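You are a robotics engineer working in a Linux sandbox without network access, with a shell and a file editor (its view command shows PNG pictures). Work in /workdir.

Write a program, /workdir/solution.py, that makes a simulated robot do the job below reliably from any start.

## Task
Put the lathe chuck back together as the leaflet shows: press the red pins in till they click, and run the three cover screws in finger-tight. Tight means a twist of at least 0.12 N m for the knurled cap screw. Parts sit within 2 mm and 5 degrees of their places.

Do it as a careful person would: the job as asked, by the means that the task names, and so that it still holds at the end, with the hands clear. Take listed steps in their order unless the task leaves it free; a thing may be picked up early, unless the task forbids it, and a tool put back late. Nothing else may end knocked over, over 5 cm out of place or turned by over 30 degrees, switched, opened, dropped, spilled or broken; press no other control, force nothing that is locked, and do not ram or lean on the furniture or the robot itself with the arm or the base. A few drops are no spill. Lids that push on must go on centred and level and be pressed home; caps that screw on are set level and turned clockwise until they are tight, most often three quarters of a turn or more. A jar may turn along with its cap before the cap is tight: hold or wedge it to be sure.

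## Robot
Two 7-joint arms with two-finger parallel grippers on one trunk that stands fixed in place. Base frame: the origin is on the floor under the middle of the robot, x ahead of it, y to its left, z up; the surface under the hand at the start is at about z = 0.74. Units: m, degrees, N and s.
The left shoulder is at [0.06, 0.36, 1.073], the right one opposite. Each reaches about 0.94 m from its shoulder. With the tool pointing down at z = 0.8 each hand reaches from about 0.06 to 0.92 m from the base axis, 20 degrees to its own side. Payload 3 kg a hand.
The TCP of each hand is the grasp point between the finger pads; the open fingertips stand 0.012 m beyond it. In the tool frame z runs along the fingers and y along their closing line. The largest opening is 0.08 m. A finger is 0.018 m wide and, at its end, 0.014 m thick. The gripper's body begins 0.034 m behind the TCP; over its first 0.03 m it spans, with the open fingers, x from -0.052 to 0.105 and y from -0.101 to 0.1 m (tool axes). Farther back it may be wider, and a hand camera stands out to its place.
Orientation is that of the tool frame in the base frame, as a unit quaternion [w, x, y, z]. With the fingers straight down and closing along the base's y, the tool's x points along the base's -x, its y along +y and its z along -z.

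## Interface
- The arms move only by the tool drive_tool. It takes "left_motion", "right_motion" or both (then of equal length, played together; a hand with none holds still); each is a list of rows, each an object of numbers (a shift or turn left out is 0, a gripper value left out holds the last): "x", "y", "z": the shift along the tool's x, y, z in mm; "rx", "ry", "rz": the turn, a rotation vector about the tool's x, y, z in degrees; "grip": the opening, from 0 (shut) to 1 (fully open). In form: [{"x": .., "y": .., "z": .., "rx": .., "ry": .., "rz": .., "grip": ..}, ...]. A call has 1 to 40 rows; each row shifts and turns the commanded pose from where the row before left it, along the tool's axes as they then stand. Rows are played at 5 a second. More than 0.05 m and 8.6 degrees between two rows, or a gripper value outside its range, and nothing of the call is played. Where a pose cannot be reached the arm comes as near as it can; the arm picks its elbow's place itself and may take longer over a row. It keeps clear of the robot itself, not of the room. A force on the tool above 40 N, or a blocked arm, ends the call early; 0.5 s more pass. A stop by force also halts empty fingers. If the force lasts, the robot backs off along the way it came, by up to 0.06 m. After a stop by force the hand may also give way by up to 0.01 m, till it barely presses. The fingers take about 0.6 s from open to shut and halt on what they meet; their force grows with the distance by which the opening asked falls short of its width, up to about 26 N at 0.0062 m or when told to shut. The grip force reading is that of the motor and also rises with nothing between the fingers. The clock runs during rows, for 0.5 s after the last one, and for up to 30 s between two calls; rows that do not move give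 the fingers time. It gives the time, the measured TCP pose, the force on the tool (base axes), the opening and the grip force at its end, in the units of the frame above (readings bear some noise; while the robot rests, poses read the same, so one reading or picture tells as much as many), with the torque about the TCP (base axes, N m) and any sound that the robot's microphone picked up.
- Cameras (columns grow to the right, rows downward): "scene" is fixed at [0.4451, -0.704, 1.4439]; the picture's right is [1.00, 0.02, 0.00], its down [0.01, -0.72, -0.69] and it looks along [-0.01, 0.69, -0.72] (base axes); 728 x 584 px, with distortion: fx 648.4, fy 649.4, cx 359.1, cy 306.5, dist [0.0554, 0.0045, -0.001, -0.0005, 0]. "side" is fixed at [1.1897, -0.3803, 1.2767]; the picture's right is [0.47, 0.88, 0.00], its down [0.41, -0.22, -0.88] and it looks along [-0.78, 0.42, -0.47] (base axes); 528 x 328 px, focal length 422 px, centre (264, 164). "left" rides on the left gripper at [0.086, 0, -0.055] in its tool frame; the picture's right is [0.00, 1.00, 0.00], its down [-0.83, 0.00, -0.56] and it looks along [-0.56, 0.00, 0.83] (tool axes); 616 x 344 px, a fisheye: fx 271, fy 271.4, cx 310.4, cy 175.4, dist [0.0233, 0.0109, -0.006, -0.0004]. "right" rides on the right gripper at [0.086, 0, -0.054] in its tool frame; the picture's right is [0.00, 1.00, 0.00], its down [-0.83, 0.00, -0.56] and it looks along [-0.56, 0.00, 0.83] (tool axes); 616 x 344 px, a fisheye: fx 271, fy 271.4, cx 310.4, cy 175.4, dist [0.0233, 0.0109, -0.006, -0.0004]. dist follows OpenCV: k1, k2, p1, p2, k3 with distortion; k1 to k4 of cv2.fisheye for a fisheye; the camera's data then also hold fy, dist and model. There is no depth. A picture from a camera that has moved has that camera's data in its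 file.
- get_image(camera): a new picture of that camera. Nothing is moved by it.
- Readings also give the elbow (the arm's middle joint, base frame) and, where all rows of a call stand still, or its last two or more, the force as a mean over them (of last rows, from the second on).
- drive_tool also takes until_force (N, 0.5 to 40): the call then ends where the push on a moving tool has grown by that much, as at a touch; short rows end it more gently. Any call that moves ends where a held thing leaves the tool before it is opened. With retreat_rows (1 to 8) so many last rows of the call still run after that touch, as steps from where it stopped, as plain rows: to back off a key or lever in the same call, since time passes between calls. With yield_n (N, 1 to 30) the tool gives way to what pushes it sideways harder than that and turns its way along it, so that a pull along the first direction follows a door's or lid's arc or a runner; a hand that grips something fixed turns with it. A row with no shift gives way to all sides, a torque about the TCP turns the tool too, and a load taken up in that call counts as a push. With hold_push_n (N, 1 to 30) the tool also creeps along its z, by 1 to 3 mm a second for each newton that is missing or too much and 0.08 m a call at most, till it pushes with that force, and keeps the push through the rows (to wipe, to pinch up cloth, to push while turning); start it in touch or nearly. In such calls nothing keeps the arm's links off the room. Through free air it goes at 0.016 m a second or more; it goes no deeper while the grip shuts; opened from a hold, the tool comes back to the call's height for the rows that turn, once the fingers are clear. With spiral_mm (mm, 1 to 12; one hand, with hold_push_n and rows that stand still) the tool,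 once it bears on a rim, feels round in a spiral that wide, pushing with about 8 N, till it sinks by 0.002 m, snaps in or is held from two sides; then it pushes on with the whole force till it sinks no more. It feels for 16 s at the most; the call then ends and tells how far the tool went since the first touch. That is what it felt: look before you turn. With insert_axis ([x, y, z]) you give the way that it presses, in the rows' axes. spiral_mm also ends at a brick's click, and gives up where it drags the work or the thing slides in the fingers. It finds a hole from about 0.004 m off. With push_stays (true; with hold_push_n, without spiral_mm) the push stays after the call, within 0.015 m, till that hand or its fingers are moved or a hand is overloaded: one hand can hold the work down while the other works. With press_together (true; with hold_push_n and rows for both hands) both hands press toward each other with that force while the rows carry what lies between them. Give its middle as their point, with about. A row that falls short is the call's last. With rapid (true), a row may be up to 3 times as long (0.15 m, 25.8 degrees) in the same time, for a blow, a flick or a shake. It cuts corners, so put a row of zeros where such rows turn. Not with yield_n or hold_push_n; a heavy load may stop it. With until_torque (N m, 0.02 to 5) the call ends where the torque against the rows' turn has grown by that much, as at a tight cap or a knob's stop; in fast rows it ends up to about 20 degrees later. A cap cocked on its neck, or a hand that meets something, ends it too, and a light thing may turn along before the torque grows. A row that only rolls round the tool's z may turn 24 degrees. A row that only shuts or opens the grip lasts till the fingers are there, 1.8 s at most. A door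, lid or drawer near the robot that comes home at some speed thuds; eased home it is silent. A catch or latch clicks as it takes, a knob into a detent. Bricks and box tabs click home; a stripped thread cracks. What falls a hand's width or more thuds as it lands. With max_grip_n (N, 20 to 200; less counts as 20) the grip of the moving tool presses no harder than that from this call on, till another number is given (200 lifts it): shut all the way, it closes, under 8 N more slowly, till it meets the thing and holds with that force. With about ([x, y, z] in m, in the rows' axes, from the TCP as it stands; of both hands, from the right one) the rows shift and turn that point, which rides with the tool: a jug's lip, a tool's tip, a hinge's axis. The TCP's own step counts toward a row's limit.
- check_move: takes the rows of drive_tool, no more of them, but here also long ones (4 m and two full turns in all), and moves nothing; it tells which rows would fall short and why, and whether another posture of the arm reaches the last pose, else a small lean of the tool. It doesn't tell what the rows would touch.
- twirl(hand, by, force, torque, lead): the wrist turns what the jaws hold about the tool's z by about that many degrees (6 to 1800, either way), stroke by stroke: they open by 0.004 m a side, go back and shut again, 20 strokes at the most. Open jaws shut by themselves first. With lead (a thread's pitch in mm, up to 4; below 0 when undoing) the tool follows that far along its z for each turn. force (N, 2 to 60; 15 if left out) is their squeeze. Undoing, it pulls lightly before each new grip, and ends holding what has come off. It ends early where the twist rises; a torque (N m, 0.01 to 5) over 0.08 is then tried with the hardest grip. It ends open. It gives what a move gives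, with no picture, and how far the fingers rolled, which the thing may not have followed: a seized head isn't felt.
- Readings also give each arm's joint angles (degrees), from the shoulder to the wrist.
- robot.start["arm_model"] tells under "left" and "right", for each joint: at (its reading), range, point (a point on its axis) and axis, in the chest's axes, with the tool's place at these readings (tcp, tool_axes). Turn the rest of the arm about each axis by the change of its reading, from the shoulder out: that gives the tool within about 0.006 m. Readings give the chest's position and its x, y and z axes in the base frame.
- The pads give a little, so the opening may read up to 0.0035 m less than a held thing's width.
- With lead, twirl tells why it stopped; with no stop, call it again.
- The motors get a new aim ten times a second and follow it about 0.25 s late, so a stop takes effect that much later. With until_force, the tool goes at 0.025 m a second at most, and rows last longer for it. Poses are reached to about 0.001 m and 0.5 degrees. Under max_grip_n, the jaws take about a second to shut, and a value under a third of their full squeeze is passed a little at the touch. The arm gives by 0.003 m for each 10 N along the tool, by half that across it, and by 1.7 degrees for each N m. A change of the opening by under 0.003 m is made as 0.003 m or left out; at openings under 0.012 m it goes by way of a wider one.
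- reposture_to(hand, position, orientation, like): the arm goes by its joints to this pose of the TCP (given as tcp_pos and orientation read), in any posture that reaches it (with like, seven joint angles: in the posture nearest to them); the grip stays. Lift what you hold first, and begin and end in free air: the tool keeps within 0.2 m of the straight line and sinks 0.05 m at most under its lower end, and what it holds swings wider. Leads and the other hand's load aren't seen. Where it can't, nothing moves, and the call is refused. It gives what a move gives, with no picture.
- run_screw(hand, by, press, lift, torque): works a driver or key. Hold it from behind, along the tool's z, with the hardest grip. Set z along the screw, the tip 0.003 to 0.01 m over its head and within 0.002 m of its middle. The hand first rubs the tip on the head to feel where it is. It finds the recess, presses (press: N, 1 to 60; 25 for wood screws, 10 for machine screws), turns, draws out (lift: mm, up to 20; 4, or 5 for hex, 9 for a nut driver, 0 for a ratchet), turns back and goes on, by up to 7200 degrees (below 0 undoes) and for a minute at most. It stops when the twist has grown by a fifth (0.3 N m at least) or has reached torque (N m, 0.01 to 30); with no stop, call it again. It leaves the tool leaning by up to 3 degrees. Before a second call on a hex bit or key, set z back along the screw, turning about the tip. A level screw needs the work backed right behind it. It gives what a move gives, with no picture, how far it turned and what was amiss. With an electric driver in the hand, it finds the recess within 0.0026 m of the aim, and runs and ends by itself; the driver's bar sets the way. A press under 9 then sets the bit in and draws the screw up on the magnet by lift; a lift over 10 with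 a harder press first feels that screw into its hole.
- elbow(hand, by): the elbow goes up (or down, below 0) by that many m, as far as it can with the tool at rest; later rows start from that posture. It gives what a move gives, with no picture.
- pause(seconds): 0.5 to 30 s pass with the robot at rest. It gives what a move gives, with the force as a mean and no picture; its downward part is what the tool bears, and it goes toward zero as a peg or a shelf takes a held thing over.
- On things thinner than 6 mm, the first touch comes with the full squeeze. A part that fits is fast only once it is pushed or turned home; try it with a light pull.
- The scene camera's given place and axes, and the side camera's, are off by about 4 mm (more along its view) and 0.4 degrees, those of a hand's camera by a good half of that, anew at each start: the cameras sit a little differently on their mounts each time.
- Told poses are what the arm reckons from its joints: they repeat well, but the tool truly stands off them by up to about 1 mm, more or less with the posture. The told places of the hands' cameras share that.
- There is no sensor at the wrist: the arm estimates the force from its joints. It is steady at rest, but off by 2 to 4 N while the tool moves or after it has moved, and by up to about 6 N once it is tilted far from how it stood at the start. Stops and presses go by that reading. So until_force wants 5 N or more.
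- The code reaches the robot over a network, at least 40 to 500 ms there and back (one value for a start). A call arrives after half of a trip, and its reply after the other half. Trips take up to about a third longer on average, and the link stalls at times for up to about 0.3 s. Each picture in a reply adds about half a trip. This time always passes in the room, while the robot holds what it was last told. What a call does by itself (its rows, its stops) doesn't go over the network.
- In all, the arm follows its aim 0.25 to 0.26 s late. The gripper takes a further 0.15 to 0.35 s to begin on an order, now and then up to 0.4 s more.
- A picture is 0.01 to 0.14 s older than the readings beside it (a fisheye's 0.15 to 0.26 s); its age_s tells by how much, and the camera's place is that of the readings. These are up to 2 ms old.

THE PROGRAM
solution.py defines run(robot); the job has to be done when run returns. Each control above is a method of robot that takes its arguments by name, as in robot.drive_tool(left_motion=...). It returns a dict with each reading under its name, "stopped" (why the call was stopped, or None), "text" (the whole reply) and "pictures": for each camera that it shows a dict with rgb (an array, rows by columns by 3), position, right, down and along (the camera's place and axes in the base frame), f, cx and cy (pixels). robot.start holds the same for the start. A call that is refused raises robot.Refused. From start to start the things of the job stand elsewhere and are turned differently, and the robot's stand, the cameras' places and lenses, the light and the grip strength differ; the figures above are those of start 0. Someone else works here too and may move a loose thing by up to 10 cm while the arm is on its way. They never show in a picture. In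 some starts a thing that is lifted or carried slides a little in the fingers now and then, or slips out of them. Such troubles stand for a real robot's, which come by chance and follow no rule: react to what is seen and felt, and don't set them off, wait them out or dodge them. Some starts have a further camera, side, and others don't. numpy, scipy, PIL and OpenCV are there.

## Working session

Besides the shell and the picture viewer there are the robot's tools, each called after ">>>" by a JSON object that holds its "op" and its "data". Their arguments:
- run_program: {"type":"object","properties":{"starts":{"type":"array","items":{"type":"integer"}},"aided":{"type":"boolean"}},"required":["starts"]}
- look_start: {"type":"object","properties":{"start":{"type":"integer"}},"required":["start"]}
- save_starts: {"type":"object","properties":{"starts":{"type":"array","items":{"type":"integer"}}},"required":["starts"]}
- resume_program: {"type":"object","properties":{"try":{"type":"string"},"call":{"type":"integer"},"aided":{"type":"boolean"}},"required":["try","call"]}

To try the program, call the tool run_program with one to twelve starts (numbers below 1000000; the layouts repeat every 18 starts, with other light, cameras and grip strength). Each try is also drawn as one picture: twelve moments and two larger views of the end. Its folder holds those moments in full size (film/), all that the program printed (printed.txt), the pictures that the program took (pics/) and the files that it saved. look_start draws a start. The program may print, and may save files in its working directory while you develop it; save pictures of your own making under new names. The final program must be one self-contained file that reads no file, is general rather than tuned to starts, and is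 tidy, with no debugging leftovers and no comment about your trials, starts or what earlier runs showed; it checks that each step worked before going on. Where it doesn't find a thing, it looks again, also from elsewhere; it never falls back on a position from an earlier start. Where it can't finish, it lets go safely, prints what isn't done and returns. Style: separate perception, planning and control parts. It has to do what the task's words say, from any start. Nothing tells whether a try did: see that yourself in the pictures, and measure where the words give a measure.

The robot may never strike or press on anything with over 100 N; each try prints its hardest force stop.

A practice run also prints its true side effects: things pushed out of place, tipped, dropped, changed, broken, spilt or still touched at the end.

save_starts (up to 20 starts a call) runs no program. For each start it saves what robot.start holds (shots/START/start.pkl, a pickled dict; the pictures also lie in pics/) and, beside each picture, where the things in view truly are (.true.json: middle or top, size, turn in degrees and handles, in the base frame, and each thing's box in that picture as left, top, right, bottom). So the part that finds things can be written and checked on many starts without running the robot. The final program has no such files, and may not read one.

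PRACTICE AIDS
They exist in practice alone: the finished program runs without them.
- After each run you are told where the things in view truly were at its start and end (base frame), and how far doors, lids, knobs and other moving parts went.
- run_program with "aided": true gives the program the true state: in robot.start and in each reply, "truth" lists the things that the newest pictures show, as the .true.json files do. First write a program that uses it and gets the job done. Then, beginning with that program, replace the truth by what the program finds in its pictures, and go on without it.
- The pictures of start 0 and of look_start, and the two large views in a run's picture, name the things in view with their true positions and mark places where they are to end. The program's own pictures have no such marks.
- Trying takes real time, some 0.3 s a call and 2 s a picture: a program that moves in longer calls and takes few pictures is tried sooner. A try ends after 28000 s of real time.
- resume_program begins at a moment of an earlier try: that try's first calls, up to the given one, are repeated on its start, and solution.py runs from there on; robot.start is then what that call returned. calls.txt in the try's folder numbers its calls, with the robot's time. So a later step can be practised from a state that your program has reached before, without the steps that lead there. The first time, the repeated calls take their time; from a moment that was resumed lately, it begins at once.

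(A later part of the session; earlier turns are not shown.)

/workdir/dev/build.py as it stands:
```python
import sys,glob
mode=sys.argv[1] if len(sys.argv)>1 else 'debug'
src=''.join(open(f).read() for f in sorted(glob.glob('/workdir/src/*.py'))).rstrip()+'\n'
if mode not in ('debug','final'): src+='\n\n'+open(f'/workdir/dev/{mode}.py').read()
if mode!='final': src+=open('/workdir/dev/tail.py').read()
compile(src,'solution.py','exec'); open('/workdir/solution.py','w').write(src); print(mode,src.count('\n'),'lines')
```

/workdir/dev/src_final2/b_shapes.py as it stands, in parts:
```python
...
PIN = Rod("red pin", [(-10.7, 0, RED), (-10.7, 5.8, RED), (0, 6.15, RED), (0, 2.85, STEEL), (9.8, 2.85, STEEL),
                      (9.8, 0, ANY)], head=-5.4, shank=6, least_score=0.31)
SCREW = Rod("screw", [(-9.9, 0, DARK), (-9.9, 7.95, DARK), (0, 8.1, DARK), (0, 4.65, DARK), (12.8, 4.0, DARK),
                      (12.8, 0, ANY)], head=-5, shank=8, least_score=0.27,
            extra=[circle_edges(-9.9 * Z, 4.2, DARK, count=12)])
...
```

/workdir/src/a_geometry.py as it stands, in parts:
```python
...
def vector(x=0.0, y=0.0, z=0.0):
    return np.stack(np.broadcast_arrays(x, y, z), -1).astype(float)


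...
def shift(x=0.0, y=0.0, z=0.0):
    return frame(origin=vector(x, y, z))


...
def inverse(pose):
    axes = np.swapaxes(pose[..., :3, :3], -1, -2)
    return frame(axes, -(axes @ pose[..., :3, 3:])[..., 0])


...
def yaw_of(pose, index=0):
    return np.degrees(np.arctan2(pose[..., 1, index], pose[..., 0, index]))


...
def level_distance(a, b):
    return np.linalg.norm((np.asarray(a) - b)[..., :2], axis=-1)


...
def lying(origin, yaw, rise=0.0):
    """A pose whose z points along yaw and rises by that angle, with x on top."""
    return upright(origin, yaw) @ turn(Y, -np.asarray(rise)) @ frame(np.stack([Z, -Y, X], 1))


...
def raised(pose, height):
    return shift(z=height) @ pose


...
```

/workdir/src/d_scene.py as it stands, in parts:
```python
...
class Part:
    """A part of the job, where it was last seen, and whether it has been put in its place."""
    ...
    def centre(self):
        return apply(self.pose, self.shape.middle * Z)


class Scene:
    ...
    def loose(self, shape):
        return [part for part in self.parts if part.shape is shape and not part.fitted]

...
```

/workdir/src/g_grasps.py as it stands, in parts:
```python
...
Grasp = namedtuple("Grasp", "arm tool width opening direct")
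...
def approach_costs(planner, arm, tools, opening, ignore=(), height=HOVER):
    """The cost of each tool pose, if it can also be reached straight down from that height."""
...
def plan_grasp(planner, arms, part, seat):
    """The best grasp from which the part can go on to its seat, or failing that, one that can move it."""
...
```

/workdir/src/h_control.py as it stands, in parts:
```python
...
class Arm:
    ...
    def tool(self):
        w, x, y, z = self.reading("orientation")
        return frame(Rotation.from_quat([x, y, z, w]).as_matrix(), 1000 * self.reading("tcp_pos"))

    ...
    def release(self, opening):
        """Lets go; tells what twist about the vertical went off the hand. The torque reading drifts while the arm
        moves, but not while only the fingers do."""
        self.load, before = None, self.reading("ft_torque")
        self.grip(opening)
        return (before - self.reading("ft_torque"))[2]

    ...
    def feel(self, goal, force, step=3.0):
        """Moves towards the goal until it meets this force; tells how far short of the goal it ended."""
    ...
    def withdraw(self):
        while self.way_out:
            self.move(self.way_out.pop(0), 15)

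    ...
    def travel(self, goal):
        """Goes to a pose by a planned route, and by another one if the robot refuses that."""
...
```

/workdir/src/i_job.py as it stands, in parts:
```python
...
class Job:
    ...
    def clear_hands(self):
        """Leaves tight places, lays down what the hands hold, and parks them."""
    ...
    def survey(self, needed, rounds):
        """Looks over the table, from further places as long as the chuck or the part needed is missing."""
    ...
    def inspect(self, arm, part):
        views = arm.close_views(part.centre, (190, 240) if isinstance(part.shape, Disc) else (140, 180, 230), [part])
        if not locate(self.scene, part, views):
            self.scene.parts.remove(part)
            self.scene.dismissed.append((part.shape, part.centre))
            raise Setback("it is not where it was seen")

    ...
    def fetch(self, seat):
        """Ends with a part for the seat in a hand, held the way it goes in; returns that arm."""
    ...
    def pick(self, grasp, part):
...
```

>>> {"op": "run_program", "data": {"starts": [0,13]}}

```text
start 0: the program ran to its end; ended at 1539 s after 759 calls; force stops 1, the hardest at 59 N; side effects: none; picture: runs/039_start0/film.png
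truly, at the start (base frame, m): scroll gear middle [0.609, 0.278, 0.752], turned 50.0 degrees; thrust ring middle [0.364, 0.267, 0.744], turned 50.0 degrees; back cover middle [0.561, 0.497, 0.75], turned -104.0 degrees; pinion middle [0.37, -0.135, 0.761], turned -77.0 degrees; pinion middle [0.384, -0.198, 0.761], turned -77.0 degrees; pinion middle [0.399, -0.262, 0.761], turned -77.0 degrees; retaining pin middle [0.571, -0.294, 0.746], turned -95.0 degrees; knurled cap screw middle [0.669, 0.166, 0.748], turned 59.0 degrees; retaining pin middle [0.684, -0.002, 0.746], turned -132.0 degrees; knurled cap screw middle [0.357, -0.034, 0.748], turned 94.0 degrees; retaining pin middle [0.64, -0.072, 0.746], turned -151.0 degrees; knurled cap screw middle [0.487, -0.352, 0.748], turned 40.0 degrees; parts block middle [0.427, -0.188, 0.749], turned -77.0 degrees; leaflet middle [0.845, 0.052, 0.873], turned -80.0 degrees
truly, at the end (base frame, m): scroll gear middle [0.52, 0.1, 0.786], turned -7.0 degrees; thrust ring middle [0.52, 0.1, 0.802], turned 23.0 degrees; back cover middle [0.524, 0.093, 0.817], turned 30.0 degrees; pinion middle [0.495, 0.143, 0.794], turned -150.0 degrees; pinion middle [0.495, 0.058, 0.794], turned -30.0 degrees; pinion middle [0.569, 0.1, 0.794], turned 90.0 degrees; retaining pin middle [0.58, 0.1, 0.81], turned 91.0 degrees; knurled cap screw middle [0.46, 0.1, 0.813], turned -64.0 degrees; retaining pin middle [0.49, 0.048, 0.81], turned -35.0 degrees; knurled cap screw middle [0.55, 0.048, 0.813], turned -64.0 degrees; retaining pin middle [0.49, 0.152, 0.81], turned 151.0 degrees; knurled cap screw middle [0.55, 0.152, 0.813], turned -4.0 degrees; parts block middle [0.427, -0.189, 0.749], turned -77.0 degrees
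Setback with the thrust ring: it has been moved.
ROLLED red pin
Setback with the red pin: rolled on purpose.
ROLLED screw
Setback with the screw: rolled on purpose.
The chuck is together: the pins are pressed home and the screws are tight.
cpu 145 calls 733 pics 103

start 13: the program ran to its end; ended at 1799 s after 834 calls; force stops 3, the hardest at 46 N; side effects: none; picture: runs/039_start13/film.png
truly, at the start (base frame, m): scroll gear middle [0.664, 0.167, 0.752], turned -47.0 degrees; thrust ring middle [0.408, -0.016, 0.744], turned 104.0 degrees; back cover middle [0.573, 0.445, 0.75], turned -163.0 degrees; pinion middle [0.441, -0.168, 0.761], turned -71.0 degrees; pinion middle [0.462, -0.229, 0.761], turned -71.0 degrees; pinion middle [0.483, -0.291, 0.761], turned -71.0 degrees; retaining pin middle [0.525, 0.144, 0.746], turned 118.0 degrees; knurled cap screw middle [0.424, 0.064, 0.748], turned 119.0 degrees; retaining pin middle [0.525, -0.384, 0.746], turned -4.0 degrees; knurled cap screw middle [0.713, -0.019, 0.748], turned -80.0 degrees; retaining pin middle [0.503, -0.054, 0.746], turned -100.0 degrees; knurled cap screw middle [0.764, -0.232, 0.748], turned -37.0 degrees; parts block middle [0.503, -0.215, 0.749], turned -71.0 degrees; leaflet middle [0.874, 0.053, 0.873], turned -88.0 degrees
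truly, at the end (base frame, m): scroll gear middle [0.57, 0.05, 0.786], turned -22.0 degrees; thrust ring middle [0.57, 0.05, 0.802], turned 9.0 degrees; back cover middle [0.575, 0.057, 0.817], turned 150.0 degrees; pinion middle [0.619, 0.05, 0.794], turned 91.0 degrees; pinion middle [0.545, 0.093, 0.794], turned -149.0 degrees; pinion middle [0.545, 0.008, 0.794], turned -30.0 degrees; retaining pin middle [0.54, 0.102, 0.81], turned 72.0 degrees; knurled cap screw middle [0.6, 0.102, 0.813], turned 88.0 degrees; retaining pin middle [0.54, -0.002, 0.81], turned -152.0 degrees; knurled cap screw middle [0.51, 0.05, 0.813], turned -77.0 degrees; retaining pin middle [0.63, 0.05, 0.81], turned -177.0 degrees; knurled cap screw middle [0.6, -0.002, 0.813], turned -75.0 degrees; parts block middle [0.503, -0.215, 0.749], turned -71.0 degrees
ROLLED red pin
Setback with the red pin: rolled on purpose.
Setback with the cover: the cover slipped out of the fingers.
ROLLED screw
Setback with the screw: rolled on purpose.
The chuck is together: the pins are pressed home and the screws are tight.
cpu 166 calls 805 pics 102
```

```bash
cd /workdir; for d in runs/039_*; do echo "== $d"; awk '/NOTE rolled/{f=1} f&&/FIT[0-9]+ (red pin|screw) pics \[[0-9]+, [0-9]+\]/&&!/moved/{print}' $d/log.txt | awk '{k=$1} k!=p{print; p=k}' | cut -c1-130; grep "CARRY" $d/log.txt | awk '/NOT IN REACH/||/ n 0 /' | cut -c1-330;  grep -c CARRY $d/log.txt; grep -o "cpu [0-9.]*" $d/log.txt | tr '\n' ' ' | sed 's/cpu //g'; echo; done
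```

```text
== runs/039_start0
 486.7 FIT110 red pin pics [212, 214] at [640.37 -73.09 746.82] axis [-0.87 -0.49 -0.02] score 0.48  
 573.7 FIT166 red pin pics [257, 259] at [ 614.05 -192.16  747.45] axis [-0.46  0.89 -0.02] score 0.45  
 666.4 FIT222 red pin pics [303, 305] at [ 571.82 -294.93  747.37] axis [-0.09 -1.    0.  ] score 0.49  
 829.0 FIT287 screw pics [381, 385] at [668.39 164.82 749.68] axis [0.51 0.86 0.  ] score 0.5  
 868.1 FIT290 screw pics [400, 402] at [571.08 294.4  748.83] axis [-1.   -0.07 -0.03] score 0.55  
1061.9 FIT346 screw pics [494, 496] at [357.46 -35.32 749.24] axis [-0.1   0.99 -0.  ] score 0.45  
1074.5 FIT349 screw pics [500, 502] at [356.78 -35.3  749.31] axis [-0.06  1.    0.  ] score 0.46  
1263.1 FIT405 screw pics [590, 592] at [ 486.13 -353.82  749.23] axis [ 0.75  0.66 -0.05] score 0.5  
1298.6 FIT409 screw pics [607, 609] at [ 578.35 -251.57  749.09] axis [ 0.88 -0.48 -0.01] score 0.44  
1353.0 FIT415 screw pics [634, 636] at [ 601.79 -100.66  748.73] axis [ 0.15 -0.99 -0.01] score 0.47  
22
0.49 0.42 0.47 0.56 0.58 0.19 1.08 0.42 1.09 0.42 1.07 0.45 1.04 1.79 1.21 0.68 2.27 0.45 0.24 0.14 0.35 0.66 
== runs/039_start13
 440.5 FIT98 red pin pics [187, 191] at [503.95 -54.65 747.31] axis [-0.15 -0.99 -0.03] score 0.48  
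 542.8 FIT154 red pin pics [234, 238] at [612.4  -77.7  747.23] axis [-0.87  0.5  -0.02] score 0.45  
 586.9 FIT158 red pin pics [253, 255] at [ 622.76 -168.44  746.93] axis [ 1.   -0.03 -0.02] score 0.46  
 692.3 FIT260 red pin pics [302, 304] at [ 524.81 -383.97  747.4 ] axis [ 1.   -0.09 -0.01] score 0.44  
 929.2 FIT330 screw pics [407, 411] at [425.11  62.8  749.1 ] axis [-0.48  0.88 -0.01] score 0.46  
 974.2 FIT334 screw pics [425, 427] at [ 625.25 -169.33  748.76] axis [ 0.99  0.1  -0.05] score 0.49  
1035.9 FIT340 screw pics [451, 455] at [595.02 -76.91 749.07] axis [ 0.55 -0.77 -0.33] score 0.41  
1074.9 FIT344 screw pics [470, 472] at [ 622.7  -160.27  748.85] axis [ 1.    0.02 -0.01] score 0.52  
1289.8 FIT398 screw pics [566, 569] at [713.42 -17.97 749.24] axis [ 0.19 -0.98  0.01] score 0.44  
1336.0 FIT402 screw pics [586, 588] at [ 622.39 -180.16  748.96] axis [ 1.    0.01 -0.05] score 0.46  
1572.6 FIT456 screw pics [694, 698] at [ 763.31 -231.57  748.85] axis [ 0.82 -0.57 -0.02] score 0.43  
1613.9 FIT460 screw pics [714, 716] at [ 641.55 -237.95  748.48] axis [1.   0.01 0.01] score 0.42  
27
0.57 0.69 0.66 0.61 0.58 5.03 0.18 0.48 0.47 0.28 0.45 2.73 0.54 0.36 0.68 0.71 2.95 0.26 0.14 0.42 0.77 0.38 0.41 0.75 0.11 0.39 0.38 
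```

```bash
cd /workdir && cat > dev/x_foot2.py <<'E'
# experiment: a pin and a screw are laid against the leaflet's foot, then looked for and fetched
def run(robot):
    J=Job(robot); J.survey(PIN,1); sc=J.scene; arm=J.right; spots={}
    for shape,y in ((PIN,-175),(SCREW,-125)):
        ghost=Part(shape,sc.leaflet@lying(vector(-96.5-shape.radius-1.5,y,shape.radius),90)@shift(z=-shape.middle))
        g=plan_grasp(J.planner,[arm],ghost,J.seats[-1]); held=inverse(g.tool)@ghost.pose
        for part in sorted(sc.loose(shape),key=lambda p:level_distance(p.centre,vector(600,-250))):
            J.inspect(arm,part); flat=lying(part.centre,yaw_of(part.pose,2))@shift(z=-shape.middle); tool=flat@inverse(held)
            if np.isfinite(approach_costs(J.planner,arm,tool[None],g.opening,[part]))[0]: break
        else: print('no pick',shape.name); continue
        J.pick(Grasp(arm,tool,None,g.opening,False),part)
        arm.travel(raised(g.tool,25)); arm.way_out=[raised(g.tool,45)]; arm.feel(raised(g.tool,-.5),6); arm.release(arm.opening+8); arm.withdraw()
        spots[shape]=ghost.centre; print('laid',shape.name,ghost.centre.round()); sc.parts.append(ghost)
    for shape,seat in ((PIN,J.seats[5]),(SCREW,J.seats[-1])):
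        if shape not in spots: continue
        for attempt in range(4):
            try:
                J.clear_hands(); J.survey(shape,1+attempt//2)
                print('seen',shape.name,[p.centre.round().tolist() for p in sc.loose(shape)])
                near=[p for p in sc.loose(shape) if level_distance(p.centre,spots[shape])<30]
                if not near: continue
                sc.easiest=lambda s:near[0]
                a=J.fetch(seat); print('FETCHED',shape.name); J.clear_hands(); break
            except Setback as e: print('setback',e)
    J.clear_hands()
E
python dev/build.py x_foot2
```

```text
x_foot2 2252 lines
```

>>> {"op": "run_program", "data": {"starts": [0,13,8]}}

```text
start 0: the program ran to its end; ended at 296 s after 139 calls; force stops 0; side effects: none; picture: runs/040_start0/film.png
truly, at the start (base frame, m): scroll gear middle [0.609, 0.278, 0.752], turned 50.0 degrees; thrust ring middle [0.364, 0.267, 0.744], turned 50.0 degrees; back cover middle [0.561, 0.497, 0.75], turned -104.0 degrees; pinion middle [0.37, -0.135, 0.761], turned -77.0 degrees; pinion middle [0.384, -0.198, 0.761], turned -77.0 degrees; pinion middle [0.399, -0.262, 0.761], turned -77.0 degrees; retaining pin middle [0.571, -0.294, 0.746], turned -95.0 degrees; knurled cap screw middle [0.669, 0.166, 0.748], turned 59.0 degrees; retaining pin middle [0.684, -0.002, 0.746], turned -132.0 degrees; knurled cap screw middle [0.357, -0.034, 0.748], turned 94.0 degrees; retaining pin middle [0.64, -0.072, 0.746], turned -151.0 degrees; knurled cap screw middle [0.487, -0.352, 0.748], turned 40.0 degrees; parts block middle [0.427, -0.188, 0.749], turned -77.0 degrees; leaflet middle [0.845, 0.052, 0.873], turned -80.0 degrees
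truly, at the end (base frame, m): scroll gear middle [0.609, 0.278, 0.752], turned 50.0 degrees; thrust ring middle [0.364, 0.267, 0.744], turned 50.0 degrees; back cover middle [0.561, 0.497, 0.75], turned -104.0 degrees; pinion middle [0.37, -0.135, 0.761], turned -77.0 degrees; pinion middle [0.384, -0.198, 0.761], turned -77.0 degrees; pinion middle [0.399, -0.262, 0.761], turned -77.0 degrees; retaining pin middle [0.515, 0.306, 0.746], turned -180.0 degrees; knurled cap screw middle [0.669, 0.166, 0.748], turned 59.0 degrees; retaining pin middle [0.684, -0.002, 0.746], turned -132.0 degrees; knurled cap screw middle [0.357, -0.034, 0.748], turned 94.0 degrees; retaining pin middle [0.64, -0.072, 0.746], turned -151.0 degrees; knurled cap screw middle [0.487, -0.352, 0.748], turned 40.0 degrees; parts block middle [0.427, -0.188, 0.749], turned -77.0 degrees
laid red pin [ 776. -136.  747.]
no pick screw
seen red pin [[690.0, 2.0, 747.0], [648.0, -70.0, 747.0], [778.0, -142.0, 747.0]]
setback the fingers met something on the way down
seen red pin [[688.0, 2.0, 747.0], [648.0, -70.0, 747.0], [778.0, -142.0, 747.0]]
FETCHED red pin
cpu 42 calls 135 pics 35

start 13: the program ran to its end; ended at 142 s after 63 calls; force stops 0; side effects: none; picture: runs/040_start13/film.png
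truly, at the start (base frame, m): scroll gear middle [0.664, 0.167, 0.752], turned -47.0 degrees; thrust ring middle [0.408, -0.016, 0.744], turned 104.0 degrees; back cover middle [0.573, 0.445, 0.75], turned -163.0 degrees; pinion middle [0.441, -0.168, 0.761], turned -71.0 degrees; pinion middle [0.462, -0.229, 0.761], turned -71.0 degrees; pinion middle [0.483, -0.291, 0.761], turned -71.0 degrees; retaining pin middle [0.525, 0.144, 0.746], turned 118.0 degrees; knurled cap screw middle [0.424, 0.064, 0.748], turned 119.0 degrees; retaining pin middle [0.525, -0.384, 0.746], turned -4.0 degrees; knurled cap screw middle [0.713, -0.019, 0.748], turned -80.0 degrees; retaining pin middle [0.503, -0.054, 0.746], turned -100.0 degrees; knurled cap screw middle [0.764, -0.232, 0.748], turned -37.0 degrees; parts block middle [0.503, -0.215, 0.749], turned -71.0 degrees; leaflet middle [0.874, 0.053, 0.873], turned -88.0 degrees
truly, at the end (base frame, m): scroll gear middle [0.664, 0.167, 0.752], turned -47.0 degrees; thrust ring middle [0.408, -0.016, 0.744], turned 104.0 degrees; back cover middle [0.573, 0.445, 0.75], turned -163.0 degrees; pinion middle [0.441, -0.168, 0.761], turned -71.0 degrees; pinion middle [0.462, -0.229, 0.761], turned -71.0 degrees; pinion middle [0.483, -0.291, 0.761], turned -71.0 degrees; retaining pin middle [0.525, 0.144, 0.746], turned 118.0 degrees; knurled cap screw middle [0.424, 0.064, 0.748], turned 119.0 degrees; retaining pin middle [0.525, -0.384, 0.746], turned -4.0 degrees; knurled cap screw middle [0.713, -0.019, 0.748], turned -80.0 degrees; retaining pin middle [0.503, -0.054, 0.746], turned -100.0 degrees; knurled cap screw middle [0.764, -0.232, 0.748], turned -37.0 degrees; parts block middle [0.503, -0.215, 0.749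], turned -71.0 degrees
no pick red pin
no pick screw
cpu 24 calls 63 pics 20

start 8: the program ran to its end; ended at 100 s after 53 calls; force stops 0; side effects: none; picture: runs/040_start8/film.png
truly, at the start (base frame, m): scroll gear middle [0.487, 0.28, 0.752], turned 111.0 degrees; thrust ring middle [0.293, 0.288, 0.744], turned -18.0 degrees; back cover middle [0.396, 0.47, 0.75], turned -69.0 degrees; pinion middle [0.42, -0.122, 0.761], turned -90.0 degrees; pinion middle [0.421, -0.187, 0.761], turned -90.0 degrees; pinion middle [0.421, -0.252, 0.761], turned -90.0 degrees; retaining pin middle [0.327, 0.023, 0.746], turned -71.0 degrees; knurled cap screw middle [0.593, -0.115, 0.748], turned -149.0 degrees; retaining pin middle [0.584, -0.071, 0.746], turned 150.0 degrees; knurled cap screw middle [0.47, -0.033, 0.748], turned -127.0 degrees; retaining pin middle [0.333, 0.116, 0.746], turned -140.0 degrees; knurled cap screw middle [0.618, -0.194, 0.748], turned 91.0 degrees; parts block middle [0.464, -0.187, 0.749], turned -90.0 degrees; leaflet middle [0.767, 0.171, 0.873], turned -89.0 degrees; lid middle [1.035, -0.21, 1.065], turned 90.0 degrees; cutting fluid bottle middle [1.035, -0.21, 0.961], turned 90.0 degrees
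truly, at the end (base frame, m): scroll gear middle [0.487, 0.28, 0.752], turned 111.0 degrees; thrust ring middle [0.293, 0.288, 0.744], turned -18.0 degrees; back cover middle [0.396, 0.47, 0.75], turned -69.0 degrees; pinion middle [0.42, -0.122, 0.761], turned -90.0 degrees; pinion middle [0.421, -0.187, 0.761], turned -90.0 degrees; pinion middle [0.421, -0.252, 0.761], turned -90.0 degrees; retaining pin middle [0.327, 0.023, 0.746], turned -71.0 degrees; knurled cap screw middle [0.593, -0.115, 0.748], turned -149.0 degrees; retaining pin middle [0.584, -0.071, 0.746], turned 150.0 degrees; knurled cap screw middle [0.47, -0.033, 0.748], turned -127.0 degrees; retaining pin middle [0.333, 0.116, 0.746], turned -140.0 degrees; knurled cap screw middle [0.618, -0.194, 0.748], turned 91.0 degrees; parts block middle [0.464, -0.187, 0.749], turned -90.0 degrees
no pick red pin
no pick screw
cpu 22 calls 53 pics 20
```

```bash
cd /workdir && python dev/build.py final && wc -l solution.py && awk 'length>120' solution.py | wc -l && grep -n -i -E "debug|open\(|pickle|imwrite|truth|start [0-9]|trial" solution.py | head -20; cp solution.py dev/solution_final3.py; rm -rf dev/src_final3; cp -r src dev/src_final3; python -c "import solution; print(solution.run)"
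```

```text
final 2147 lines
2147 solution.py
0
868:def best_shifted(shape, views, trials):
871:    for pose, shifts in trials:
879:    def trial(yaw, lean):
887:    return best_shifted(shape, views, (trial(*lean) for lean in leans))
<function run at 0x7fd16cd6ae80>
```

```bash
cd /workdir; ls; ls dev | head -100
```

```text
dev
pics
runs
shots
solution.py
src
start0
b1.py
ba1.npy
ba1.py
build.py
cam0.py
chucks.pkl
close.pkl
col1.py
core.py
e1.py
e10.py
e2.py
e3.py
e4.py
e5.py
e6.py
e7.py
e8.py
e9.py
ed.py
h1.py
h2.py
h3.py
h4.py
h5.pkl
h5.py
h6.py
h7.py
h8.py
h9.py
held.pkl
k1.py
k2.py
k3.py
k4.py
k4a.txt
k4b.txt
k5.py
k6.py
k7.py
k8.py
k9.py
lay.py
lg.sh
lib0.py
lib1.py
m.png
m1.png
m2.png
me1.py
me2.py
mock.py
montage.py
p1.py
p10.py
p2.out
p2.py
p2a.out
p2a.txt
p2b.out
p2b.txt
p3.py
p4.py
p5.py
p6.py
p7.py
p8.py
p9.py
pin21.pkl
q1.py
q2.py
q3.py
q4.py
q5.py
q6.py
s1.py
s2.py
show.py
slips.py
solution_022.py
solution_028.py
solution_031.py
solution_final1.py
solution_final2.py
solution_final3.py
src_final1
src_final2
src_final3
t1.py
t2.py
t3.py
t4.py
t5.py
t6.py
t7.py
t8.py
t9.py
t_ring.py
t_ring2.py
t_ring3.py
```

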